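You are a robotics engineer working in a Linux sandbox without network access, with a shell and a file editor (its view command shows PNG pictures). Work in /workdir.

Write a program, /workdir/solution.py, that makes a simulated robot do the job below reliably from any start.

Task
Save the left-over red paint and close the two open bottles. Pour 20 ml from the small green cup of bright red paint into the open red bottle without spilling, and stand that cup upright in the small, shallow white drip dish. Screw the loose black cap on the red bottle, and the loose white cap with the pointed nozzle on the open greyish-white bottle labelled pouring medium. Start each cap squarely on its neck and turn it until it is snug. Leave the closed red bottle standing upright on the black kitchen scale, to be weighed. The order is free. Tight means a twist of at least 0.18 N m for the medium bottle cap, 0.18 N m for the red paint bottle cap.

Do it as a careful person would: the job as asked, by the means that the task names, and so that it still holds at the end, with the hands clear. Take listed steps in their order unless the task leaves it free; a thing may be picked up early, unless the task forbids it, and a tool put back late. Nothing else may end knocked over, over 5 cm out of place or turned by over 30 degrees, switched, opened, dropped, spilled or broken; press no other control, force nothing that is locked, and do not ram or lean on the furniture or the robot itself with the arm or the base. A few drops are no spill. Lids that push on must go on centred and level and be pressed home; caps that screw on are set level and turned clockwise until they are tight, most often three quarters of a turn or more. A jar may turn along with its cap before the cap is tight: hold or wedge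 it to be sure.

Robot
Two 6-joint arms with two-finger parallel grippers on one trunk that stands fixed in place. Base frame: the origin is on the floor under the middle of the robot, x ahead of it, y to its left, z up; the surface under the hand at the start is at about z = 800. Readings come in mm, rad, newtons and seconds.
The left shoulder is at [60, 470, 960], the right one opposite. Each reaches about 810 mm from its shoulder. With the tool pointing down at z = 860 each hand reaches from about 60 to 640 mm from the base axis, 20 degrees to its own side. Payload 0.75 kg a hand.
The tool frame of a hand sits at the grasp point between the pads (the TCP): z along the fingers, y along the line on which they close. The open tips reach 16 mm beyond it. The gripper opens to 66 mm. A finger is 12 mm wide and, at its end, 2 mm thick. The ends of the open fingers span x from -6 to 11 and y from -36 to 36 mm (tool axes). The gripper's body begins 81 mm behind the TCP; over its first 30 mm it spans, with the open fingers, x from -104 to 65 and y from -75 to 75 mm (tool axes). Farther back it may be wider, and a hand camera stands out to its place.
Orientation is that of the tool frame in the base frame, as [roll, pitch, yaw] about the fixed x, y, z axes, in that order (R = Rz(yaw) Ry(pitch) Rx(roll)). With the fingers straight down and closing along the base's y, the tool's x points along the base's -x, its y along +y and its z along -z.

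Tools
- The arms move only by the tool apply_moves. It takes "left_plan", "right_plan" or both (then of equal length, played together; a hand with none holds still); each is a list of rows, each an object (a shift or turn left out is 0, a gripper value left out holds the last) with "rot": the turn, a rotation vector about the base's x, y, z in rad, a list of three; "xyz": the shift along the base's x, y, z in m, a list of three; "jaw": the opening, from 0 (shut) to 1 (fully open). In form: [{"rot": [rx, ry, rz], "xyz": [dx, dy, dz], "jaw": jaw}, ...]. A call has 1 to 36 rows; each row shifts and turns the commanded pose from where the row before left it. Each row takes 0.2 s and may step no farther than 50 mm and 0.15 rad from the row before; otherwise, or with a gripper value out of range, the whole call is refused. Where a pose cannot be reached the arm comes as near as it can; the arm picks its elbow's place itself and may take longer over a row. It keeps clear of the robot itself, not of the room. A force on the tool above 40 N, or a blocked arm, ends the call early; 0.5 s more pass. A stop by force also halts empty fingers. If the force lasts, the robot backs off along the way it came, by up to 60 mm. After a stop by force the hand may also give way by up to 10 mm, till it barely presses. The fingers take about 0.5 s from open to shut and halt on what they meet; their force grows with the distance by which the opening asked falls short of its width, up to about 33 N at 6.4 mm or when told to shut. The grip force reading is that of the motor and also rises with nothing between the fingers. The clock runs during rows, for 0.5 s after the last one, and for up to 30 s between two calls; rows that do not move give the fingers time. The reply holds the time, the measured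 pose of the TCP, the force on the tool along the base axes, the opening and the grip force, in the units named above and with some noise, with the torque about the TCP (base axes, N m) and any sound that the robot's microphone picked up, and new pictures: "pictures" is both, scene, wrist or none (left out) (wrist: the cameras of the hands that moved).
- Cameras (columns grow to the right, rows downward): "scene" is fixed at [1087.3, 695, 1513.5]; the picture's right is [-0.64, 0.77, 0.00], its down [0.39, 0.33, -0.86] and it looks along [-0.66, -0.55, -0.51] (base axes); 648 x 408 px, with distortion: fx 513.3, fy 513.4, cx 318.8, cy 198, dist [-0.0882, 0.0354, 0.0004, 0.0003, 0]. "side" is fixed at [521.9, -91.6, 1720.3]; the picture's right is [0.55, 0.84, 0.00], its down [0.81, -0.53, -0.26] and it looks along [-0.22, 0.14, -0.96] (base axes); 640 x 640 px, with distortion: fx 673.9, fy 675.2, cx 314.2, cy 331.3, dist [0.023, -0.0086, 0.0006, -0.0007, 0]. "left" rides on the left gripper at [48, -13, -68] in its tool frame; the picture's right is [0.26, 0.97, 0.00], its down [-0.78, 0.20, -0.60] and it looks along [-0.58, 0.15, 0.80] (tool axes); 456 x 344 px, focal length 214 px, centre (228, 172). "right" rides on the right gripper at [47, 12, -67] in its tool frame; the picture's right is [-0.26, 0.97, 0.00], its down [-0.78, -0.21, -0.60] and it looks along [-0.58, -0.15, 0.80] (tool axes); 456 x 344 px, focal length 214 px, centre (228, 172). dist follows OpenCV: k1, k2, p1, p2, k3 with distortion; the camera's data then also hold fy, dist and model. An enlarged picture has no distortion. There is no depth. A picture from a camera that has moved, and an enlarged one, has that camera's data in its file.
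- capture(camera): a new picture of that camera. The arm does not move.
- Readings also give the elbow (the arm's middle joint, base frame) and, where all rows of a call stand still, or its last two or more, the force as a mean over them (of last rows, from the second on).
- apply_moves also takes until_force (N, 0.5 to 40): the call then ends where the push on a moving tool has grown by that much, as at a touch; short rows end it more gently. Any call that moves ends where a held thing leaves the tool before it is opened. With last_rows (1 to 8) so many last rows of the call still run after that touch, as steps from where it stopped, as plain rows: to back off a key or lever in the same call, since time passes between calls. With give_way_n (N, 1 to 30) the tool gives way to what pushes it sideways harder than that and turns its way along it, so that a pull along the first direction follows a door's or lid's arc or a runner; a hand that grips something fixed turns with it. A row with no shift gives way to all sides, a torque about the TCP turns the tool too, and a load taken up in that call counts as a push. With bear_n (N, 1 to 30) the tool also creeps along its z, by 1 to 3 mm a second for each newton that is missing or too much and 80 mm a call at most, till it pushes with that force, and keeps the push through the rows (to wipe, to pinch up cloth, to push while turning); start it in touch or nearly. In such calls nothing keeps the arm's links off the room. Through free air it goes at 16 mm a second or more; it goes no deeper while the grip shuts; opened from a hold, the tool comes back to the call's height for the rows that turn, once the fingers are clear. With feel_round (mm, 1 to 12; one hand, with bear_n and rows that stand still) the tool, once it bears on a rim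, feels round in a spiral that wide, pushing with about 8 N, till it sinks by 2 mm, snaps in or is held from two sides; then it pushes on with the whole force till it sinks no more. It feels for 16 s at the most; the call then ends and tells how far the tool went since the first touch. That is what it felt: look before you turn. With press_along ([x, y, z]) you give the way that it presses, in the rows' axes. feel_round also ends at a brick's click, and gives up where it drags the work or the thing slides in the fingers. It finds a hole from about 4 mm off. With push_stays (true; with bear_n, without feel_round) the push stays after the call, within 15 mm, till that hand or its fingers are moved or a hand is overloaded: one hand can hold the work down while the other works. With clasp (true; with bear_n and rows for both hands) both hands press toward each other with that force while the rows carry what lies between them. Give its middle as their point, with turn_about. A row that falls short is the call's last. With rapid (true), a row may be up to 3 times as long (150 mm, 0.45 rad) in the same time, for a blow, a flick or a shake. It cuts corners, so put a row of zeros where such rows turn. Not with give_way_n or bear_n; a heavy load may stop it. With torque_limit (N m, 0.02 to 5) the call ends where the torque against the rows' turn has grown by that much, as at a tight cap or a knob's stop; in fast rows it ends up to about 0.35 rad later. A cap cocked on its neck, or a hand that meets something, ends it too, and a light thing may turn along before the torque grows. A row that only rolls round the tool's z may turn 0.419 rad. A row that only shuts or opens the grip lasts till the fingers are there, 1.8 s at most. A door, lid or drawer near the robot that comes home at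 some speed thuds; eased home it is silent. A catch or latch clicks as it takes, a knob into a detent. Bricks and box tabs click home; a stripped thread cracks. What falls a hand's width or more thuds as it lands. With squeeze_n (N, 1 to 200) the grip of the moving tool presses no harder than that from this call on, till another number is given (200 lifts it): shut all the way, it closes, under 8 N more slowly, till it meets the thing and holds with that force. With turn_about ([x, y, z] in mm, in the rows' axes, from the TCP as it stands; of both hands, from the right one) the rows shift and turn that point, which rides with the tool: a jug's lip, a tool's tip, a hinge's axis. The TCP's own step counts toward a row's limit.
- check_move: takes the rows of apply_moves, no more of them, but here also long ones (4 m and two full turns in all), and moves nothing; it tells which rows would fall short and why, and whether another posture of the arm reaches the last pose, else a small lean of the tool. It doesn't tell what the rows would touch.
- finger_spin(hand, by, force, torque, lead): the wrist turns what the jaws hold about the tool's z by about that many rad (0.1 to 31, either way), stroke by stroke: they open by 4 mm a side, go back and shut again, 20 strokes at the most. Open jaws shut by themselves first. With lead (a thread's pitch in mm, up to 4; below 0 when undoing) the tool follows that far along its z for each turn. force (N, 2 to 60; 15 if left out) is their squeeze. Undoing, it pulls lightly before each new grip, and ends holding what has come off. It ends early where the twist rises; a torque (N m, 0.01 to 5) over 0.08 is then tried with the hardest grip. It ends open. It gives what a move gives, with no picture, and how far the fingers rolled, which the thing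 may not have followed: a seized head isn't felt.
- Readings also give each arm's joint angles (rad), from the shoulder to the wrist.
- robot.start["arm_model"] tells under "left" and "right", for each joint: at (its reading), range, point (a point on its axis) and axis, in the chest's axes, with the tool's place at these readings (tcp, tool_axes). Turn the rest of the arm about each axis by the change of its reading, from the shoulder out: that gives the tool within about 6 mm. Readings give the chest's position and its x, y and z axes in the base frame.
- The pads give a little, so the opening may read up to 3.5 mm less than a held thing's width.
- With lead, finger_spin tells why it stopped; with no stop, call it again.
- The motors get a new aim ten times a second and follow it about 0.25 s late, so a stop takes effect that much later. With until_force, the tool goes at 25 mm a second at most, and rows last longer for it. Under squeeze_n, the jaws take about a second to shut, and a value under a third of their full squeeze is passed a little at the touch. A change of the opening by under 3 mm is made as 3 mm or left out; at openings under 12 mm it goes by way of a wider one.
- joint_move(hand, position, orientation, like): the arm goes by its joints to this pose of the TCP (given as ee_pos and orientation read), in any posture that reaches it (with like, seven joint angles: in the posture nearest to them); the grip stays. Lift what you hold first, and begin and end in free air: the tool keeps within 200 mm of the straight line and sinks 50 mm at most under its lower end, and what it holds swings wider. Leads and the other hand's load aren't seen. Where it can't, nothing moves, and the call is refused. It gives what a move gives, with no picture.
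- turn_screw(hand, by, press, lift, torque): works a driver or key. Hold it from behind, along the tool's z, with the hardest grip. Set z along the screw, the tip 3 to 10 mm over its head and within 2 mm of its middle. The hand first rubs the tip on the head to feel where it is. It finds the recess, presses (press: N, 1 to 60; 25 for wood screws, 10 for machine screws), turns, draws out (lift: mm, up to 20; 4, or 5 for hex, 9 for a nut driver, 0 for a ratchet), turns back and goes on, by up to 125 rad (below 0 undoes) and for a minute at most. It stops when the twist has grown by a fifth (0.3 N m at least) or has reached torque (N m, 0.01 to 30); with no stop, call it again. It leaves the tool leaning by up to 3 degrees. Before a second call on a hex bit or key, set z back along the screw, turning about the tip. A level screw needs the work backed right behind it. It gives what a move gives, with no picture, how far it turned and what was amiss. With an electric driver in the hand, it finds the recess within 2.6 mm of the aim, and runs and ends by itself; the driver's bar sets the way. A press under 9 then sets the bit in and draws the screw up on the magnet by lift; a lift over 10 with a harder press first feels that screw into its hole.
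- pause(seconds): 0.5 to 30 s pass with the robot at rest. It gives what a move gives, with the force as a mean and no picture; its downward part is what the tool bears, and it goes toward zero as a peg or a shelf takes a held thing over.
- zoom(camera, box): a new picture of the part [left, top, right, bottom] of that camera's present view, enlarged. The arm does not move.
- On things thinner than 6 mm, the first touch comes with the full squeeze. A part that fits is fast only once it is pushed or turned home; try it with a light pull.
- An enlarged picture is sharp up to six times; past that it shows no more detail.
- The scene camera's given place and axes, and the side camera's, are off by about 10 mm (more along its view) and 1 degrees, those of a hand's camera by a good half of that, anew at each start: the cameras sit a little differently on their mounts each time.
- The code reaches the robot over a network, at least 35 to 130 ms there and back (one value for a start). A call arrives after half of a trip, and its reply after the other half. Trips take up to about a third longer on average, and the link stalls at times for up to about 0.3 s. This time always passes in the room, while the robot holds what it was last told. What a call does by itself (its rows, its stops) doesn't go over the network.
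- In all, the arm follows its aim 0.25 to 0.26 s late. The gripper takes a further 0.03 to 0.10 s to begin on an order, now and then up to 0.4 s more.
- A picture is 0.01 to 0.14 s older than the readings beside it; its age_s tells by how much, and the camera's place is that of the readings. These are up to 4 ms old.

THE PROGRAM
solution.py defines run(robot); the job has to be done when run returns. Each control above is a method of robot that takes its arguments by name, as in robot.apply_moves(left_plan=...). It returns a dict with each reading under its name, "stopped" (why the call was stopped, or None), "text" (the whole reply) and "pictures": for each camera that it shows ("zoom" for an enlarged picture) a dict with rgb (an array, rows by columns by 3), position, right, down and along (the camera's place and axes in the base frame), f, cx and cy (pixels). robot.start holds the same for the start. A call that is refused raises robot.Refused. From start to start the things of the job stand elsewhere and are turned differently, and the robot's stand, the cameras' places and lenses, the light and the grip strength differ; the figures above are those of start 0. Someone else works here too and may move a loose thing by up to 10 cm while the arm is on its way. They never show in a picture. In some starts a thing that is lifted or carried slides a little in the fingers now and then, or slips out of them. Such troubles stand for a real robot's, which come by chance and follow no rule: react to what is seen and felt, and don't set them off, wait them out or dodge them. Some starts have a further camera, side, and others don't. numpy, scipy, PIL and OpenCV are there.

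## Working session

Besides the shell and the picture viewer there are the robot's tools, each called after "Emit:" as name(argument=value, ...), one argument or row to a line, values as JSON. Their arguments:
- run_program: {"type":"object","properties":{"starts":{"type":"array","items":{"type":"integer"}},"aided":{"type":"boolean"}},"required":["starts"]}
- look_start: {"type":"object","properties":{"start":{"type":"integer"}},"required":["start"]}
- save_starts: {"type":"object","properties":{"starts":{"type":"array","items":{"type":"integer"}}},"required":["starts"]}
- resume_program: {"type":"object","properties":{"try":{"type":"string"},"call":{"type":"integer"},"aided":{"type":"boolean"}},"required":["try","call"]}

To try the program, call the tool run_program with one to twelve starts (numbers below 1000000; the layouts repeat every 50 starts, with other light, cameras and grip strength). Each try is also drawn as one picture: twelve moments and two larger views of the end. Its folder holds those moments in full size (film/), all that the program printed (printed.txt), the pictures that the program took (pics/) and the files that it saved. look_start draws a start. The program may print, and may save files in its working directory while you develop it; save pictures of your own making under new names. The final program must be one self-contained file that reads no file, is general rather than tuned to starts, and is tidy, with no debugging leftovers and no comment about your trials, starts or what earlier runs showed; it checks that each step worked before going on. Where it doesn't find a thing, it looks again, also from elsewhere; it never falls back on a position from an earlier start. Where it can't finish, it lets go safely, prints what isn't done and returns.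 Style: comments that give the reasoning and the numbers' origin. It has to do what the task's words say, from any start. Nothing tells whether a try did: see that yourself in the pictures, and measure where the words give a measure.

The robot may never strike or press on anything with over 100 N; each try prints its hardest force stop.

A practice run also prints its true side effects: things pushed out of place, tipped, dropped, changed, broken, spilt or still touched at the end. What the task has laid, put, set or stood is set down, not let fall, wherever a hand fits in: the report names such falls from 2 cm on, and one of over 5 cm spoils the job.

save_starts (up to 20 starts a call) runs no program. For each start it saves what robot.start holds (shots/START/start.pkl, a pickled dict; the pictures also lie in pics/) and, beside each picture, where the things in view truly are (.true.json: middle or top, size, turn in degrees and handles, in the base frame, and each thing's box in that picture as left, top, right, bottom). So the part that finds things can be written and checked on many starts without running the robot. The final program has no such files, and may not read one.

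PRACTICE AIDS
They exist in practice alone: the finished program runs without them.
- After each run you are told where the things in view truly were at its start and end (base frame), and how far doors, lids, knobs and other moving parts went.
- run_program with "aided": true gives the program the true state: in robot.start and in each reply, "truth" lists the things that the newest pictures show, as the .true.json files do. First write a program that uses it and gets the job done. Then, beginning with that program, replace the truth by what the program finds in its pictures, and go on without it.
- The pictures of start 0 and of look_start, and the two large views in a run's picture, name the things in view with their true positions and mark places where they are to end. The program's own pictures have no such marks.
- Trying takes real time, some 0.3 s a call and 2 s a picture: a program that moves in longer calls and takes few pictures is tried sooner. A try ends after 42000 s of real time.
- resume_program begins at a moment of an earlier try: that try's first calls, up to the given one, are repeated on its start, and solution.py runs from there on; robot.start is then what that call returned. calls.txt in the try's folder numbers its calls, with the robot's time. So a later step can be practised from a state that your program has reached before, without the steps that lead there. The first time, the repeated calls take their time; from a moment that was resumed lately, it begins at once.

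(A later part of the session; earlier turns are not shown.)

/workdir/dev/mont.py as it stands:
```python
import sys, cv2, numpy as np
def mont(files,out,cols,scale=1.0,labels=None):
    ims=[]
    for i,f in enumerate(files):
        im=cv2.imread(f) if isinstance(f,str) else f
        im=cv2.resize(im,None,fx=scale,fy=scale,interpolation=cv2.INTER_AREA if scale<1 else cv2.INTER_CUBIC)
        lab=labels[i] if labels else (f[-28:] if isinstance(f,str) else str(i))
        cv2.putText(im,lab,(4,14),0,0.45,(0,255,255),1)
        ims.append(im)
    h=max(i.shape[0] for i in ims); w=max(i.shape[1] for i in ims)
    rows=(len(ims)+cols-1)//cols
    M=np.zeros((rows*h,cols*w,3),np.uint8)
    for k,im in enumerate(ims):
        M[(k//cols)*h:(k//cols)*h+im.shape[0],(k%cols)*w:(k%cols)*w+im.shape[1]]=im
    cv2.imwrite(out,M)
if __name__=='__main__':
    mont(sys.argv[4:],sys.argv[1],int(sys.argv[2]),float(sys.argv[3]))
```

```bash
cd /workdir; cat dev/dbg.py dev/noside.py dev/nt.sh dev/show.py; wc -l runs/037_start7*/notes.txt; cat runs/037_start77/printed.txt | cut -c1-220 | head -30
```

```text
# ---- development helpers
import pickle, time, io, traceback, os
np.set_printoptions(suppress=True,precision=2,linewidth=170)
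LOG=[]; TAG=['']; CALLS=[0]; MOVES=[]; NOTES=[]; JOB=[None]; TRUTH={}
TRUE={'scale':'kitchen scale','cup':'red paint cup','dish':'shallow drip dish','red bottle':'red paint bottle','medium bottle':'pouring medium bottle','black cap':'red paint bottle cap','white cap':'medium bottle cap'}
class _Pickler(pickle.Pickler):
    def persistent_id(self,o):
        if o is ROBOT[0] and o is not None: return 'robot'
        if isinstance(o,type) and globals().get(o.__name__) is o and o.__name__ not in ('Rotation','product'): return 'class '+o.__name__
class _Unpickler(pickle.Unpickler):
    def persistent_load(self,k): return ROBOT[0] if k=='robot' else globals()[k[6:]]
ROBOT=[None]
def save(path,o):
    with open(path,'wb') as f: _Pickler(f).dump(o)
def restore(path): return _Unpickler(open(path,'rb')).load()
def now(): return JOB[0].link.readings.get('time_s',0) if JOB[0] else 0
def note(*a):
    NOTES.append('%6.1f #%d '%(now(),CALLS[0])+' '.join(str(x) for x in a))
    with open('notes.txt','a') as f: f.write(NOTES[-1]+'\n')
_take=Eyes.take
def _logged(self,name,box=None):
    v=_take(self,name,box); v.time=self.link.readings.get('time_s'); v.tag=TAG[0]; v.box=box; v.call=CALLS[0]; v.fits=[]
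    LOG.append(v)
    if len(LOG)>45: LOG[-46]=light(LOG[-46])
    return v
Eyes.take=_logged
_call=Link.call
def _counted(self,control,**a):
    CALLS[0]+=1
    r=_call(self,control,**a)
    for t in r.get('truth') or []: TRUTH[t['name']]=dict(t,call=CALLS[0])
    if 'sound' in r.get('text','').lower() or 'hear' in r.get('text','').lower(): note('SOUND',[l for l in r['text'].split('\n') if 'sound' in l.lower() or 'hear' in l.lower()])
    return r
Link.call=_counted
_send=Arm.send
def _tracked(self,rows,**o):
    q0=self.read_joints(); s=None
    try: _send(self,rows,**o)
    except Trouble as e: s=str(e); note('STOPPED',s,self.pose.p); raise
    finally: MOVES.append(dict(arm=self.name,n=len(rows),q0=q0,q=self.read_joints(),cmd=self.command,lags=self.lags.copy(),pose=self.pose,gap=self.gap,o=o,stopped=s,F=self.reading('wrist_force'),T=self.reading('wrist_torque'),tag=TAG[0],t=now(),call=CALLS[0]))
Arm.send=_tracked
def vs_truth(thing):
    t=TRUTH.get(TRUE[thing.name])
    if not t or CALLS[0]-t['call']>5 or 'centre' not in t: return ''
    return 'true-mine %s tilt %s'%((np.array(t['centre'])-thing.pose.at(UP*thing.shape.height/2)).round(1),t.get('tilt'))
def _traced(cls,name,after=None):
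    f=getattr(cls,name)
    def g(self,*a,**k):
        old=TAG[0]; TAG[0]=name+':'+','.join(getattr(x,'name','') for x in a if hasattr(x,'name')); n=len(LOG); t0=time.process_time()
        before=a[0].pose if a and isinstance(a[0],Thing) else None
        try:
            r=f(self,*a,**k)
            note(TAG[0],after(self,a,r,before) if after else '','cpu %.0f'%(time.process_time()-t0) if time.process_time()-t0>4 else '')
            return r
        except Trouble as e:
            note(TAG[0],'TROUBLE',e); raise
        finally:
            if cls is World:
                for v in LOG[n:]: v.fits=[(t.shape,t.pose) for t in ([a[0]] if before else self.others())]
            TAG[0]=old
    setattr(cls,name,g)
def _m(self,a,r,before):
    d=a[0].pose.minus(before)
    return 'at %s moved %s %s deg tilt %.1f like %.2f %s'%(a[0].pose.p.round(1),d[:3].round(1),np.degrees(d[3:]).round(1),np.degrees(np.arccos(min(1,a[0].pose.axis[2]))),LIKE[0],vs_truth(a[0]))
LIKE=[0]
_like=World.likeness
def _l(self,*a):
    r=_like(self,*a); LIKE[0]=r[0]; return r
World.likeness=_l
_traced(World,'measure',_m); _traced(World,'measure_held',_m)
_traced(World,'refresh',lambda s,a,r,b:r)
_traced(World,'search',lambda s,a,r,b:'%s %s %s'%(r,a[0].pose and a[0].pose.p.round(),vs_truth(a[0]) if r else ''))
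_traced(Arm,'jaws',lambda s,a,r,b:'%s %s -> %.1f F %s'%(s.name,a,s.gap,s.reading('finger_force')))
for _n in ('carry','put','release','take'): _traced(Hands,_n)
_traced(Job,'weigh',lambda s,a,r,b:'%s %s'%(r,a[0][0]))
_traced(Job,'tip',lambda s,a,r,b:'%.1f -> %.1f'%(a[2],a[3]))
_bear=Arm.bear
def _b(self,*a,**k):
    p0=self.pose.p; r0=self.rolled; r=_bear(self,*a,**k)
    note('  bear',self.name,np.round(a,2),k,'moved',(self.pose.p-p0).round(1),'z %.1f rolled %.2f'%(self.pose.p[2],self.rolled-r0),'T',self.reading('wrist_torque'),r and r[24:70]); return r
Arm.bear=_b
_settle=Arm.settle
def _s(self,goal,*a,**k):
    n=CALLS[0]; off=Pose(k.get('point',a[1] if len(a)>1 else (0,0,0))); m0=(goal*off).minus(self.pose*off); _settle(self,goal,*a,**k); m=(goal*off).minus(self.pose*off)
    note('  settle',self.name,(goal*off).p.round(),m0[:3].round(1),'->',m[:3].round(1),'%.1fdeg'%np.degrees(norm(m[3:])),'n',CALLS[0]-n,'F',np.round(self.reading('wrist_force')))
Arm.settle=_s
def light(v):
    if v.rgb.ndim<3: return v
    w=View.__new__(View); w.__dict__.update({k:x for k,x in v.__dict__.items() if k!='edges'})
    w.rgb=cv2.imencode('.jpg',v.rgb,[cv2.IMWRITE_JPEG_QUALITY,96,cv2.IMWRITE_JPEG_SAMPLING_FACTOR,cv2.IMWRITE_JPEG_SAMPLING_FACTOR_444])[1]; return w
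def dump():
    save('log.pkl',[light(v) for v in LOG]); save('moves.pkl',MOVES)
RESUME=None; STOP=None
_steps=Job.steps
def _steps_(self):
    JOB[0]=self; steps=_steps(self); first=0
    def wrapped(k,n,f):
        def g():
            if k==STOP: raise KeyboardInterrupt
            note('=====',k,n)
            if k: save('state_%d.pkl'%k,(self,k,CALLS[0]))
            try: return f()
            except Trouble: raise
            except Exception: note(traceback.format_exc()[-900:]); print('BUG',traceback.format_exc()[-400:]); raise
        return g
    return [(n,wrapped(k,n,f)) for k,(n,f) in enumerate(steps)][getattr(self,'first',0):]
Job.steps=_steps_
_run=run; _Job=Job
def run(robot):
    ROBOT[0]=robot
    if RESUME:
        job,k,CALLS[0]=restore(RESUME); job.first=k; job.link.readings.update(robot.start)
        Job.__init__=lambda self,robot:None
        Job.__new__=lambda cls,*a:job if a else object.__new__(cls)
    try: _run(robot)
    except KeyboardInterrupt: pass
    except Exception: print(traceback.format_exc()[-900:])
    finally: dump(); print('time',now(),'calls',CALLS[0],'pics',len(LOG),'cpu',round(time.process_time()))

_run2=run
def run(robot):
    robot.start['pictures'].pop('side',None)
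    print(list(robot.start['pictures']))
    _run2(robot)
#!/bin/bash
# nt.sh RUN from to : notes, weighings folded
sed -n "/===== $2/,/===== $3/p" /workdir/runs/$1/notes.txt | awk '{if ($3=="weigh:") printf "%s%s ",$4,($5=="right"||$5=="left")?"":substr($5,1,2); else print}' | cut -c1-${4:-190}
"""show.py RUN calls(a-b,c,...)|tag cols size"""
from off import *
V=load(sys.argv[1]); cols=int(sys.argv[3]); size=int(sys.argv[4])
def want(v):
    for w in sys.argv[2].split(','):
        if w[0].isdigit():
            a=w.split('-')
            if int(a[0])<=v.call<=int(a[-1]): return True
        elif v.tag.startswith(w): return True
vs=[v for v in V if want(v)][eval('np.s_['+sys.argv[5]+']') if len(sys.argv)>5 else np.s_[:]]
ims=[]
for v in vs:
    im=cv2.resize(np.clip(bgr(v)*1.3,0,255).astype(np.uint8),None,fx=1.5,fy=1.5,interpolation=cv2.INTER_CUBIC)
    for sh,p in v.fits: draw(v,sh,p,1.5,im=im)
    im=cv2.resize(im,(size,int(v.rgb.shape[0]*size/v.rgb.shape[1])),interpolation=cv2.INTER_AREA); h=int(size*.8)
    if im.shape[0]>h: im=cv2.resize(im,(int(size*h/im.shape[0]),h),interpolation=cv2.INTER_AREA)
    ims.append(cv2.copyMakeBorder(im,0,h-im.shape[0],0,size-im.shape[1],cv2.BORDER_CONSTANT))
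mont(ims,'/workdir/dev/m1.png',cols,1,[f'#{v.call} {v.tag} {v.name}' for v in vs]); print(len(vs))
  463 runs/037_start77/notes.txt
  207 runs/037_start78/notes.txt
  458 runs/037_start79/notes.txt
 1128 total
['scene', 'right', 'left']
18.8 ml poured
Trying to close the red bottle: the black cap sits askew in the fingers
Trying to close the red bottle: the black cap sits askew in the fingers
Trying to close the red bottle: the black cap sits askew in the fingers
Trying to close the red bottle: the black cap sits askew in the fingers
Trying to close the red bottle: the right arm was stopped in row 3 (right hand): the force on the tool passed its limit at 40 N (the readings are from after the stop); the commanded pose is now the measured one
Keeping hold rather than dropping anything: the right arm was stopped in row 5 (right hand): the force on the tool passed its limit at 40 N (the readings are from after the stop); the commanded pose is now the measured o
Not done: close the red bottle; stand the red bottle on the scale; close the medium bottle; put the medium bottle back; see that all is still in place
time 1393.2 calls 774 pics 258 cpu 240
```

```bash
cd /workdir; cat runs/037_start77/notes.txt | cut -c1-200 | head -150
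```

```text
   0.0 #0 ===== 0 find the things
  55.4 #24 search:scale True [372. 252. 800.] true-mine [ 8.1 -2.1  0. ] tilt 0 
  55.4 #24 search:red bottle True [332. -71. 800.] true-mine [ 9.8 -0.6 -0.7] tilt 0 
  55.4 #24 search:cup True [331.  47. 800.] true-mine [10.  -2.4  0.2] tilt 0 cpu 6
  55.4 #24 search:black cap True [ 351. -141.  800.] true-mine [9.3 0.6 0. ] tilt 0 
  55.4 #24 search:medium bottle True [ 444. -240.  800.] true-mine [9.5 1.8 0. ] tilt 0 
  55.4 #24 search:white cap True [ 360. -251.  800.] true-mine [ 9.5  1.2 -0.8] tilt 0 
  55.4 #24 search:dish True [468.  36. 800.] true-mine [7.8 0.1 0.5] tilt 0 
  55.4 #24 ===== 1 pour 20 ml into the red bottle
  78.4 #25 jaws: left (66.0,) -> 66.0 F 0.0 
  83.8 #26   settle left [322. -51. 987.] [-1.4  1.7  0.9] -> [-1.4  1.7  0.9] 0.3deg n 0 F [-4. 10. -1.]
  83.8 #28 refresh:left,red bottle False 
  83.8 #30 measure:red bottle,left at [333.1 -71.2 800. ] moved [0.9 0.2 0. ] [0. 0. 0.] deg tilt 0.0 like 0.53 true-mine [ 8.9 -0.8 -0.7] tilt 0 
  86.9 #31   settle left [325. -54. 973.] [-0.5  0.3 -1.4] -> [-0.5  0.3 -1.4] 0.5deg n 0 F [ 2. -3.  6.]
  96.6 #38   settle left [332. -70. 918.] [ 1.3 -1.2  3.8] -> [-0.3 -0.6 -0. ] 0.2deg n 6 F [ 11. -24.  -1.]
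  98.2 #39 jaws: left (0, 28) -> 51.5 F 23.8 
 101.3 #41   settle left [332. -67. 938.] [ 2.  -4.5  7.7] -> [-0.2 -0.2 -1.2] 0.3deg n 1 F [ 0. -0. -8.]
 101.3 #41 take:red bottle  
 103.2 #42   settle left [332. -67. 956.] [ 0.1 -0.3  0.4] -> [ 0.1 -0.3  0.4] 0.0deg n 0 F [ -1.   0. -10.]
 106.8 #43   settle left [458.  77. 956.] [ 0.5  0.9 -1.7] -> [ 0.5  0.9 -1.7] 0.3deg n 0 F [ 15. -15.  -1.]
 110.4 #44   settle left [387. 255. 956.] [-0.1  0.5 -0.2] -> [-0.1  0.5 -0.2] 0.2deg n 0 F [12. -9. -1.]
 110.4 #44 carry:left  
 110.4 #46 refresh:left,scale False 
 110.4 #48 measure_held:red bottle,left at [392.  253.5 837.5] moved [0.1 0.2 1.7] [-0.1 -1.1 -0. ] deg tilt 1.2 like 0.50 true-mine [ 7.5 -2.1 -1.2] tilt 1 
 117.4 #52   settle left [390. 252. 831.] [-0.8 -1.1 -1.1] -> [ 0.6 -0.3 -1.1] 0.4deg n 3 F [-12.   5.  -5.]
 119.4 #53   settle left [390. 252. 823.] [-0.4 -0.  -0.2] -> [-0.4 -0.  -0.2] 0.3deg n 0 F [0. 0. 5.]
 121.4 #56 measure_held:red bottle,left at [390.3 252.1 818.9] moved [-0.4 -0.7  0.4] [-0.3  0.1 -0. ] deg tilt 0.1 like 0.53 true-mine [ 7.8 -2.3 -0.6] tilt 0 
 123.8 #57 jaws: left (66.0,) -> 66.0 F 0.0 
 130.5 #60 release:left  
 130.5 #60 put:left,scale  
 130.5 #61 measure:red bottle at [389.3 253.4 818. ] moved [-1.   1.3  0. ] [0. 0. 0.] deg tilt 0.0 like 0.51 true-mine [ 8.7 -3.4 -0.7] tilt 0 
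 143.4 #62 jaws: left (66.0,) -> 66.0 F 0.0 
 149.7 #64   settle left [351.  39. 890.] [-2.7  2.4  1.9] -> [0.2 0.2 0.7] 0.8deg n 1 F [-18.  23.  -4.]
 149.7 #66 refresh:left,cup False 
 149.7 #68 measure:cup,left at [330.7  47.3 800. ] moved [-0.3 -0.1  0. ] [ 0.   0.  -8.8] deg tilt 0.0 like 0.56 true-mine [10.3 -2.3  0.2] tilt 0 
 159.8 #75   settle left [345.  39. 875.] [1.1 1.4 2.6] -> [ 1.3 -0.5  2.8] 0.7deg n 6 F [ 2. -2. -0.]
 168.1 #81   settle left [334.  45. 833.] [-1.8  1.6  1.3] -> [ 0.6 -0.1  0.4] 0.4deg n 5 F [ 1. -1. -7.]
 170.7 #82 jaws: left (0, 8) -> 48.8 F 7.0 
 173.8 #84   settle left [335.  44. 856.] [-2.3  2.9 -3.2] -> [-0.4  0.4 -1.3] 0.2deg n 1 F [ 14. -20.  -4.]
 173.8 #84 take:cup  cpu 12
 179.5 #85   settle left [ 313.   77. 1048.] [-0.8 -0.9 -2.6] -> [-0.8 -0.9 -2.6] 0.5deg n 0 F [-17.  22. -12.]
 187.6 #87   settle left [ 404.  334. 1048.] [ 2.8 -1.1  3. ] -> [ 1.1 -0.6  2.1] 0.6deg n 1 F [ 6.  0. -3.]
 189.8 #88   settle left [404. 334. 988.] [ 1.7 -1.1 -2.8] -> [ 1.7 -1.1 -2.8] 0.1deg n 0 F [1. 1. 6.]
 189.8 #88 carry:left  
 189.8 #90 refresh:left,red bottle False 
 191.7 #91 jaws: right (66.0,) -> 66.0 F 0.1 
 197.1 #94 weigh: 149 right 
 197.1 #95 weigh: 149 right 
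 197.1 #97 measure:red bottle,left,right at [390.2 251.8 818. ] moved [ 0.9 -1.6  0. ] [0. 0. 0.] deg tilt 0.0 like 0.52 true-mine [ 7.8 -1.8 -0.7] tilt 0 
 197.1 #100 measure_held:cup,left,right at [405.7 329.1 954.7] moved [ 2.7 -0.8  2.3] [-0.6  0.3 -1. ] deg tilt 0.5 like 0.53 true-mine [ 8.2 -2.3 -0.5] tilt 0 
 201.7 #101   settle left [398. 313. 976.] [0.2 0.4 1.5] -> [0.2 0.4 1.5] 0.2deg n 0 F [2. 0. 5.]
 205.9 #102 tip:left 0.0 -> 24.0 
 205.9 #102   settle left [391. 256. 995.] [ 0.1  0.1 -0.4] -> [ 0.1  0.1 -0.4] 0.8deg n 0 F [-11.   9.  -6.]
 205.9 #103 weigh: 149 right 
 207.2 #105 weigh: 149 right 
 208.6 #107 weigh: 149 right 
 210.7 #108 tip:left 24.0 -> 30.0 
 210.7 #108   settle left [390. 252. 995.] [-0.6  0.5  0.4] -> [-0.6  0.5  0.4] 0.4deg n 0 F [-12.  10.  -6.]
 210.7 #109 weigh: 149 right 
 212.0 #111 weigh: 149 right 
 213.4 #113 weigh: 149 right 
 215.5 #114 tip:left 30.0 -> 36.0 
 215.5 #114   settle left [389. 247. 995.] [ 1.5 -0.1 -0.2] -> [ 1.5 -0.1 -0.2] 0.2deg n 0 F [-10.  10.  -5.]
 215.5 #115 weigh: 149 right 
 216.9 #117 weigh: 149 right 
 218.2 #119 weigh: 149 right 
 220.3 #120 tip:left 36.0 -> 42.0 
 220.3 #120   settle left [389. 244. 994.] [-0.9  0.7 -0.2] -> [-0.9  0.7 -0.2] 0.2deg n 0 F [-10.  10.  -3.]
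 220.3 #121 weigh: 149 right 
 221.7 #123 weigh: 149 right 
 223.0 #125 weigh: 149 right 
 225.2 #126 tip:left 42.0 -> 48.0 
 225.2 #126   settle left [389. 244. 989.] [ 0.1 -0.5  0.7] -> [ 0.1 -0.5  0.7] 0.3deg n 0 F [-9. 10. -4.]
 225.2 #127 weigh: 149 right 
 226.6 #129 weigh: 149 right 
 227.9 #131 weigh: 149 right 
 230.1 #132 tip:left 48.0 -> 54.0 
 230.1 #132   settle left [389. 244. 986.] [ 0.8  1.  -0.5] -> [ 0.8  1.  -0.5] 0.5deg n 0 F [-10.  11.  -5.]
 230.1 #133 weigh: 152 right 
 231.4 #135 weigh: 156 right 
 232.8 #137 weigh: 158 right 
 234.1 #139 weigh: 159 right 
 235.5 #141 weigh: 158 right 
 238.1 #142 tip:left 54.0 -> 64.3 
 238.1 #142   settle left [389. 244. 980.] [-0.2  0.   0.3] -> [-0.2  0.   0.3] 0.0deg n 0 F [-10.  13.  -4.]
 238.1 #143 weigh: 168 right 
 239.5 #145 weigh: 172 right 
 240.9 #147 weigh: 174 right 
 242.2 #149 weigh: 173 right 
 243.6 #151 weigh: 174 right 
 245.6 #152 tip:left 64.3 -> 49.3 
 254.6 #154 tip:left 49.3 -> 0.0 
 256.8 #156 weigh: 174 right 
 263.1 #158 ===== 2 stand the cup in the dish
 266.1 #159   settle left [ 400.  332. 1015.] [-1.2 -2.8  0.9] -> [-1.2 -2.8  0.9] 0.7deg n 0 F [ 1. -0. -7.]
 270.5 #160   settle left [ 439.   71. 1015.] [ 0.4 -1.5  0.3] -> [ 0.4 -1.5  0.3] 0.4deg n 0 F [-19.  17.  -9.]
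 273.9 #161   settle left [466.  42. 858.] [-0.   1.3  1.4] -> [-0.   1.3  1.4] 0.4deg n 0 F [-15.  16.   2.]
 273.9 #161 carry:left  
 273.9 #163 refresh:left,dish False 
 273.9 #165 measure_held:cup,left at [467.1  30.5 823.9] moved [ 1.9 -0.2 -0. ] [ 0.2 -1.8  0.9] deg tilt 1.7 like 0.50 true-mine [7.7 0.4 0.3] tilt 0 
 273.9 #167 measure:dish,left at [467.   36.9 800. ] moved [-1.2  1.1  0. ] [0. 0. 0.] deg tilt 0.0 like 0.35 true-mine [ 9.  -0.9  0.5] tilt 0 
 278.6 #169   settle left [467.  37. 817.] [-2.6 -1.3 -0.4] -> [ 0.4  0.8 -0.3] 0.5deg n 1 F [-8.  8.  0.]
 281.1 #170   settle left [467.  37. 809.] [ 0.2 -0.4  2.7] -> [ 0.2 -0.4  2.7] 0.5deg n 0 F [10. -8.  7.]
 286.6 #175 measure_held:cup,left at [464.8  33.5 806.5] moved [-0.7 -3.3  6.1] [-3.9  0.8 -7.2] deg tilt 3.9 like 0.51 true-mine [ 7.7  0.8 -0.2] tilt 4 
 289.0 #176 jaws: left (66.0,) -> 65.8 F 0.1 
 297.4 #179 release:left  
 297.4 #179 put:left,dish  
 297.4 #180 measure:cup at [462.4  34.3 804. ] moved [-2.4  0.9  0. ] [0.  0.  5.1] deg tilt 0.0 like 0.53 true-mine [9.6 0.7 0.2] tilt 0 
 297.4 #180 ===== 3 close the red bottle
 309.8 #181 jaws: left (66.0,) -> 65.8 F 0.1 
 314.0 #183   settle left [ 371.  265. 1005.] [ 0.6 -1.3  3.3] -> [ 0.5 -0.8  2.4] 0.5deg n 1 F [ 7. -4. -4.]
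 314.0 #185 refresh:left,red bottle False 
 314.0 #187 measure:red bottle,left at [390.1 251.4 818. ] moved [-0.1 -0.4  0. ] [0. 0. 0.] deg tilt 0.0 like 0.53 true-mine [ 7.9 -1.4 -0.7] tilt 0 
 317.1 #188   settle left [374. 262. 991.] [ 0.2  0.4 -1.4] -> [ 0.2  0.4 -1.4] 0.4deg n 0 F [1. 1. 6.]
 320.9 #190   settle left [389. 252. 936.] [-0.7 -0.2  0.9] -> [0.3 0.3 1.1] 0.4deg n 1 F [-4.  2.  1.]
 322.5 #191 jaws: left (0, 28) -> 50.5 F 23.5 
 324.5 #192   settle left [388. 252. 954.] [ 0.3 -1.2  1.9] -> [ 0.3 -1.2  1.9] 0.6deg n 0 F [  3.  -1. -11.]
 324.5 #192 take:red bottle  
 330.5 #194   settle left [325.  -9. 952.] [-0.4 -1.4  5.5] -> [ 0.3  0.4 -0.6] 0.6deg n 1 F [-8. 18. -6.]
 331.5 #195   settle left [325.  -9. 936.] [ 0.9 -1.1  1.5] -> [ 0.9 -1.1  1.5] 0.5deg n 0 F [ 1. -3.  4.]
 331.5 #195 carry:left  
 331.5 #197 refresh:left False 
 331.5 #199 measure_held:red bottle,left at [323.8  -9.6 822.6] moved [2.  1.3 1.3] [ 0.5 -2.   0. ] deg tilt 1.6 like 0.50 true-mine [ 8.2 -0.8 -2.2] tilt 1 
 336.3 #201   settle left [327. -11. 813.] [-1.4 -0.8 -0.2] -> [-0.1  0.7  0.9] 0.3deg n 1 F [-8. 11. -1.]
 338.3 #202   settle left [327. -11. 805.] [-1.2 -0.1  1. ] -> [-1.2 -0.1  1. ] 0.3deg n 0 F [ 3. -4.  3.]
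 344.3 #207 measure_held:red bottle,left at [328.7 -12.1 802.1] moved [-0.2  0.9  0.1] [0.5 0.3 0. ] deg tilt 0.1 like 0.46 true-mine [ 7.4 -2.  -1.8] tilt 1 
 347.0 #208 jaws: left (66.0,) -> 65.5 F 0.0 
 355.5 #211 release:left  
 355.5 #211 put:left  
 355.5 #212 measure:red bottle at [325.1 -12.4 800. ] moved [-3.6 -0.3  0. ] [0. 0. 0.] deg tilt 0.0 like 0.47 true-mine [ 9.9 -1.6 -0.7] tilt 0 
 357.2 #213 jaws: left (66.0,) -> 65.5 F 0.1 
 366.0 #216   settle left [293.  47. 891.] [ 1.9 -2.9  4.3] -> [0.4 0.  1.3] 0.0deg n 1 F [-5.  7.  6.]
 366.0 #218 search:white cap False [ 360. -251.  800.]  
 366.0 #218 refresh:left,red bottle False 
 366.0 #220 measure:red bottle,left at [324.9 -12.5 800. ] moved [-0.1 -0.1  0. ] [0. 0. 0.] deg tilt 0.0 like 0.25 true-mine [10.1 -1.5 -0.7] tilt 0 
 369.2 #221   settle left [300.  33. 890.] [-0.4 -0.2  0.2] -> [-0.4 -0.2  0.2] 0.1deg n 0 F [-5.  9.  7.]
 371.6 #222   settle left [321.  -5. 886.] [-0.3 -0.6  0.1] -> [-0.3 -0.6  0.1] 0.2deg n 0 F [-4. 10.  5.]
 373.2 #223 jaws: left (0, 28) -> 51.2 F 24.3 
 375.7 #225 jaws: right (66.0,) -> 66.0 F 0.0 
 381.8 #227   settle right [ 351. -140.  860.] [-0.4 -1.5 -0.1] -> [-0.4 -1.5 -0.1] 0.1deg n 0 F [2. 4. 7.]
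 381.8 #229 refresh:right,black cap False 
 381.8 #231 measure:black cap,right at [ 350.5 -140.2  800. ] moved [-0.1  0.3  0. ] [0. 0. 0.] deg tilt 0.0 like 0.56 true-mine [9.5 0.2 0. ] tilt 0 
 385.9 #233   settle right [ 351. -139.  845.] [-0.3  1.2  1.4] -> [0.5 0.1 0. ] 0.6deg n 1 F [-10. -14.  -1.]
 387.9 #234   settle right [ 351. -139.  820.] [-0.1  0.   0.2] -> [-0.1  0.   0.2] 0.5deg n 0 F [4. 3. 7.]
 390.5 #235 jaws: right (0, 15) -> 34.2 F 14.1 
 392.5 #236   settle right [ 350. -140.  837.] [0.4 0.5 0.4] -> [0.4 0.5 0.4] 0.2deg n 0 F [ -1.  -1. -10.]
 392.5 #236 take:black cap  
 395.9 #237   settle right [ 349. -141.  994.] [ 0.1 -0.5 -0.8] -> [ 0.1 -0.5 -0.8] 0.3deg n 0 F [-1. -0. -9.]
 406.1 #239   settle right [305. -28. 994.] [ 0.8 -0.4 -0. ] -> [ 0.8 -0.4 -0. ] 0.3deg n 0 F [-4. -7. -1.]
 406.1 #239 carry:right  
```

```bash
cd /workdir; sed -n '150,463p' runs/037_start77/notes.txt | grep -v "settle" | cut -c1-190 | head -130
```

```text
 406.1 #239 carry:right  
 406.1 #242 measure_held:black cap,right at [305.  -31.  977.2] moved [ 1.2 -3.   0. ] [-0.1 -1.1  0. ] deg tilt 1.1 like 0.12 true-mine [-2.9 -2.1  0.9] tilt 0 
 406.1 #244 measure:red bottle,right at [321.2 -17.8 799.9] moved [-5.4 -1.6 -0.2] [ 1.3 -0.2  0. ] deg tilt 0.7 like 0.30 true-mine [10.5 -1.5  0.4] tilt 1 
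 421.6 #253 jaws: right (0,) -> 34.0 F 23.6 
 424.6 #254   bear right [6] {} moved [ 0.6  0.7 -0.2] z 964.9 rolled 0.00 T [0.23, -0.11, 0.03] None
 441.8 #255   bear right [6] {'feel_round': 4} moved [-1.   2.8 -1.2] z 963.8 rolled -0.01 T [-0.32, 0.19, -0.02] None
 448.2 #259 carry:right  
 448.2 #262 measure_held:black cap,right at [299.8 -38.1 976.1] moved [ 0.2 -0.8  2.1] [2.3 0.7 0. ] deg tilt 1.8 like 0.29 true-mine [-3.7 -1.7 -0. ] tilt 3 
 466.5 #265 carry:right  
 466.5 #267 refresh:right False 
 466.5 #269 measure_held:black cap,right at [ 264.3 -113.8  819. ] moved [-0.5 -0.1 -0.4] [ 1. -2.  0.] deg tilt 2.0 like 0.37 true-mine [ 9.9 -1.2 -0.9] tilt 4 
 479.5 #278 measure_held:black cap,right at [ 268.  -110.3  801.3] moved [ 0.2 -0.2  0.1] [ 1.7 -0.1  0. ] deg tilt 2.0 like 0.43 true-mine [10.  -0.4 -0.2] tilt 3 
 482.1 #279 jaws: right (66.0,) -> 65.8 F 0.1 
 489.6 #282 release:right  
 489.6 #282 put:right  
 491.2 #283 jaws: left (66.0,) -> 65.8 F 0.0 
 502.1 #287 release:left  
 502.1 #291 search:black cap True [207. -43. 800.]  
 502.1 #291 ===== 3 close the red bottle
 527.2 #292 jaws: right (66.0,) -> 65.8 F 0.0 
 536.2 #297 search:black cap True [ 268. -111.  800.] true-mine [10.   0.9  0. ] tilt 0 
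 536.2 #297 refresh:right,black cap True 
 540.5 #298 jaws: right (66.0,) -> 65.8 F 0.0 
 550.0 #303 refresh:right,black cap False 
 550.0 #305 measure:black cap,right at [ 268.2 -110.4  800. ] moved [0.1 0.6 0. ] [0. 0. 0.] deg tilt 0.0 like 0.45 true-mine [9.8 0.4 0. ] tilt 0 
 563.3 #313 jaws: right (0, 15) -> 34.5 F 14.6 
 565.3 #314 take:black cap  cpu 6
 568.6 #316 carry:right  
 568.6 #318 refresh:right False 
 568.6 #320 measure_held:black cap,right at [ 307.4 -146.4  822.3] moved [-1.1  3.2  1.6] [-3.2  1.1 -0.1] deg tilt 3.2 like 0.31 true-mine [10.5 -0.1 -1.3] tilt 0 
 582.3 #329 measure_held:black cap,right at [ 307.6 -149.9  801.3] moved [-0.1 -0.3  0.4] [ 1.3 -2.3  0. ] deg tilt 3.2 like 0.42 true-mine [10.8  1.1 -1.3] tilt 1 
 584.6 #330 jaws: right (66.0,) -> 65.5 F 0.1 
 591.7 #333 release:right  
 591.7 #333 put:right  
 591.7 #334 measure:black cap at [ 307.5 -150.2  800. ] moved [-0.1 -0.3  0. ] [0. 0. 0.] deg tilt 0.0 like 0.25 true-mine [10.5  1.2  0. ] tilt 0 
 600.4 #335 jaws: left (66.0,) -> 65.8 F 0.2 
 608.0 #339 search:white cap False [ 360. -251.  800.]  
 608.0 #339 refresh:left,red bottle False 
 608.0 #341 measure:red bottle,left at [319.7 -17.9 800. ] moved [-2.2 -0.5  0. ] [ 0.  0. -0.] deg tilt 0.0 like 0.29 true-mine [10.3 -1.1 -0.7] tilt 0 
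 616.3 #345 jaws: left (0, 28) -> 50.5 F 24.2 
 618.8 #347 jaws: right (66.0,) -> 65.5 F 0.0 
 624.3 #351 refresh:right,black cap False 
 624.3 #353 measure:black cap,right at [ 307.8 -149.6  800. ] moved [0.3 0.6 0. ] [0. 0. 0.] deg tilt 0.0 like 0.55 true-mine [10.2  0.6  0. ] tilt 0 
 638.9 #362 jaws: right (0, 15) -> 34.5 F 14.4 
 640.9 #363 take:black cap  
 655.2 #366 carry:right  
 655.2 #369 measure_held:black cap,right at [301.2 -35.9 977.2] moved [ 1.2 -3.3  1. ] [ 0.2  2.  -0. ] deg tilt 2.0 like 0.16 true-mine [-3.5 -0.1  0.9] tilt 0 
 655.2 #371 measure:red bottle,right at [317.9 -24.8 799.9] moved [-3.7 -4.3 -0.2] [ 0.3 -0.5  0. ] deg tilt 1.0 like 0.31 true-mine [ 9.3 -1.4  0.4] tilt 0 
 668.6 #378 jaws: right (0,) -> 34.5 F 23.3 
 671.6 #379   bear right [6] {} moved [-0.2 -0.   0.3] z 966.6 rolled 0.01 T [-0.53, 0.25, -0.05] None
 688.4 #380   bear right [6] {'feel_round': 4} moved [ 2.1 -6.6 -0.3] z 966.3 rolled -0.03 T [0.46, -0.13, 0.12] None
 694.8 #384 carry:right  
 694.8 #387 measure_held:black cap,right at [294.1 -42.6 975. ] moved [-0.1 -0.4  0.8] [-1.6 -0.   0.1] deg tilt 2.6 like 0.28 true-mine [-3.4 -0.6  0.1] tilt 4 
 694.8 #389 measure:red bottle,right at [316.2 -25.3 800.8] moved [-1.   0.3  0.9] [0.3 0.8 0. ] deg tilt 0.2 like 0.28 true-mine [ 9.  -0.7 -0.5] tilt 0 
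 709.7 #397 jaws: right (0,) -> 34.2 F 23.8 
 712.7 #398   bear right [6] {} moved [-0.2  0.4 -0.8] z 965.6 rolled 0.00 T [-0.33, 0.12, 0.02] None
 729.5 #399   bear right [6] {'feel_round': 4} moved [-1.2 -5.6 -0.6] z 965.0 rolled 0.01 T [0.28, -0.23, 0.04] None
 735.9 #403 carry:right  
 735.9 #406 measure_held:black cap,right at [295.7 -43.3 977.2] moved [ 0.3 -0.1 -0.4] [ 0.5 -2.9  0. ] deg tilt 1.0 like 0.28 true-mine [-2.6  0.2  0.8] tilt 2 
 751.9 #409 carry:right  
 751.9 #411 refresh:right False 
 751.9 #413 measure_held:black cap,right at [ 286.8 -130.9  821.6] moved [-1.4 -0.6 -0.2] [-0.3  0.7 -0. ] deg tilt 0.6 like 0.46 true-mine [10.1 -0.1 -0.6] tilt 2 
 760.8 #419 measure_held:black cap,right at [ 287.3 -131.2  800.5] moved [ 0.4 -0.1 -0.1] [-0.4 -1.  -0. ] deg tilt 1.1 like 0.45 true-mine [10.9  0.2 -0.4] tilt 0 
 763.6 #420 jaws: right (66.0,) -> 66.0 F 0.1 
 771.0 #423 release:right  
 771.0 #423 put:right  
 772.6 #424 jaws: left (66.0,) -> 66.0 F 0.1 
 783.6 #428 release:left  
 783.6 #432 search:black cap True [202. -51. 800.]  
 783.6 #432 ===== 3 close the red bottle
 800.9 #433 jaws: right (66.0,) -> 66.0 F 0.1 
 807.0 #437 refresh:right,red bottle False 
 807.0 #439 measure:red bottle,right at [316.6 -25.5 800. ] moved [ 0.2 -0.5  0. ] [0. 0. 0.] deg tilt 0.0 like 0.52 true-mine [ 9.4 -0.5 -0.7] tilt 0 
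 826.3 #452 jaws: right (0, 28) -> 51.0 F 23.9 
 829.5 #454 take:red bottle  
 833.0 #456 carry:right  
 833.0 #458 refresh:right False 
 833.0 #460 measure_held:red bottle,right at [386.8 -51.2 819.7] moved [-1.1  0.8  2. ] [-0.9 -1.5  0. ] deg tilt 1.8 like 0.30 true-mine [ 8.9 -0.3 -0.3] tilt 2 
 845.5 #469 measure_held:red bottle,right at [388.3 -50.7 800.1] moved [-1.1  0.2  0. ] [0.2 0.6 0. ] deg tilt 0.4 like 0.48 true-mine [ 8.5  0.3 -0.8] tilt 0 
 848.5 #470 jaws: right (66.0,) -> 66.0 F 0.1 
 856.8 #473 release:right  
 856.8 #473 put:right  
 856.8 #474 measure:red bottle at [387.4 -50.6 800. ] moved [-0.9  0.1  0. ] [0. 0. 0.] deg tilt 0.0 like 0.49 true-mine [ 9.6 -0.4 -0.7] tilt 0 
 858.5 #475 jaws: left (66.0,) -> 66.0 F 0.1 
 868.5 #481 search:black cap True [ 287. -131.  800.] true-mine [10.6 -0.4  0. ] tilt 0 
 868.5 #481 refresh:left,red bottle True 
 870.7 #482 jaws: left (66.0,) -> 66.0 F 0.1 
 874.6 #487 refresh:left,red bottle False 
 874.6 #489 measure:red bottle,left at [387.4 -50.6 800. ] moved [0. 0. 0.] [0. 0. 0.] deg tilt 0.0 like 0.28 true-mine [ 9.6 -0.4 -0.7] tilt 0 
 882.5 #493 jaws: left (0, 28) -> 50.8 F 23.9 
 885.0 #495 jaws: right (66.0,) -> 66.0 F 0.0 
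 890.5 #499 refresh:right,black cap False 
 890.5 #501 measure:black cap,right at [ 287.8 -130.8  800. ] moved [ 0.4 -0.3  0. ] [0. 0. 0.] deg tilt 0.0 like 0.49 true-mine [10.2 -0.2  0. ] tilt 0 
 902.8 #508 jaws: right (0, 15) -> 34.5 F 14.2 
 904.8 #509 take:black cap  
 926.7 #514 carry:right  
 926.7 #517 measure_held:black cap,right at [364.5 -62.8 978.4] moved [ 1.  -3.2  2. ] [0.7 1.  0. ] deg tilt 1.0 like 0.34 true-mine [ 7.3 -2.2 -1.4] tilt 1 
 926.7 #519 measure:red bottle,right at [385.4 -57.  800.7] moved [-2.6 -2.6  0.7] [ 0.9 -0.6  0. ] deg tilt 0.9 like 0.48 true-mine [ 7.8 -1.6 -0.4] tilt 0 
 942.8 #528 jaws: right (0,) -> 34.2 F 23.0 
 945.8 #529   bear right [6] {} moved [-0.1 -0.2 -0. ] z 965.8 rolled 0.00 T [-0.53, 0.4, -0.06] None
 962.6 #530   bear right [6] {'feel_round': 4} moved [-3.  -3.  -5.1] z 960.7 rolled -0.02 T [0.41, -0.36, -0.02] None
 969.2 #534 carry:right  
 969.2 #537 measure_held:black cap,right at [365.4 -73.9 979.6] moved [3.6 2.1 1.1] [  9.1 -18.9   0.2] deg tilt 20.1 like 0.35 true-mine [ 7.  -1.8 -1.1] tilt 20 
 981.3 #539 carry:right  
 981.3 #541 refresh:right False 
 981.3 #543 measure_held:black cap,right at [ 306.5 -129.3  822.2] moved [-1.   0.  -1.1] [1.2 0.4 0. ] deg tilt 1.5 like 0.40 true-mine [16.5  5.5  0.9] tilt 2 
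 990.0 #549 measure_held:black cap,right at [ 304.5 -130.2  800.4] moved [-0.5  0.1  0.3] [-0.6  0.9  0. ] deg tilt 1.1 like 0.36 true-mine [16.4  6.1 -0.3] tilt 1 
 992.6 #550 jaws: right (66.0,) -> 66.0 F 0.1 
1002.8 #554 release:right  
1002.8 #554 put:right  
1004.4 #555 jaws: left (66.0,) -> 65.5 F 0.0 
1015.3 #559 release:left  
1015.3 #563 search:black cap True [285. -91. 800.]  
1015.3 #563 ===== 3 close the red bottle
1036.0 #564 jaws: right (66.0,) -> 66.0 F 0.1 
1040.4 #567 search:black cap True [ 310. -123.  800.] true-mine [12.  -0.6  0. ] tilt 0 
1040.4 #567 refresh:right,black cap True 
1044.4 #568 jaws: right (66.0,) -> 66.0 F 0.1 
1047.3 #571 refresh:right,black cap False 
1047.3 #573 measure:black cap,right at [ 311.3 -124.1  800. ] moved [ 1.3 -0.7  0. ] [0. 0. 0.] deg tilt 0.0 like 0.36 true-mine [10.7  0.1  0. ] tilt 0 
1063.0 #583 jaws: right (0, 15) -> 34.5 F 14.5 
1065.0 #584 take:black cap  cpu 6
1069.6 #586 carry:right  
1069.6 #588 refresh:right False 
1069.6 #590 measure_held:black cap,right at [ 287.5 -153.1  820. ] moved [-3.8  1.5  0.7] [-0.3 -2.   0. ] deg tilt 2.4 like 0.27 true-mine [10.8  0.   0.1] tilt 1 
1078.1 #596 measure_held:black cap,right at [ 287.7 -150.8  800.9] moved [ 0.2 -0.  -0.1] [-0.6  0.1 -0. ] deg tilt 0.4 like 0.52 true-mine [10.3  0.8  0.2] tilt 2 
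1080.6 #597 jaws: right (66.0,) -> 65.5 F 0.1 
1087.8 #600 release:right  
1087.8 #600 put:right  
1087.8 #601 measure:black cap at [ 287.8 -150.7  800. ] moved [0.1 0.2 0. ] [0. 0. 0.] deg tilt 0.0 like 0.24 true-mine [10.2  0.7  0. ] tilt 0 
```

```bash
cd /workdir; cat dev/off.py; python3 dev/show.py 037_start77 240-244,260-262 4 480
```

```text
import sys,pickle,glob,json,time; sys.path.insert(0,'/workdir/dev')
from lib import *
import lib
from mont import mont
np.set_printoptions(suppress=True,precision=2,linewidth=170)
class _U(pickle.Unpickler):
    def persistent_load(self,k): return None if k=='robot' else getattr(lib,k[6:])
def restore(p): return _U(open(p,'rb')).load()
def rundir(r): return r if '/' in r else sorted(glob.glob('/workdir/runs/'+r+'*'))[0]
def load(run):
    V=restore(rundir(run)+'/log.pkl')
    for v in V: v.rgb=cv2.imdecode(v.rgb,1)
    return V
def bgr(v): return v.rgb[...,::-1].copy()
def draw(v,shape,pose,scale=2,col=(0,255,0),im=None,gain=1.4):
    if im is None: im=cv2.resize(np.clip(bgr(v)*gain,0,255).astype(np.uint8),None,fx=scale,fy=scale,interpolation=cv2.INTER_CUBIC)
    P,_=shape.outline(pose.inverse().at(v.pose.p))
    for u in (v.pixels(pose.at(P))+.5)*scale-.5:
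        if abs(u).max()<1e4: cv2.circle(im,(int(u[0]*16),int(u[1]*16)),14,col,-1,cv2.LINE_AA,4)
    return im
def crop(im,v,c,rad,scale,size=400):
    u=(v.pixels(c)+.5)*scale; r=v.f*rad/norm(c-v.pose.p)*scale
    M=np.array([[size/2/r,0,size/2-u[0]*size/2/r],[0,size/2/r,size/2-u[1]*size/2/r]])
    return cv2.warpAffine(im,M,(size,size),flags=cv2.INTER_LINEAR)
8
```

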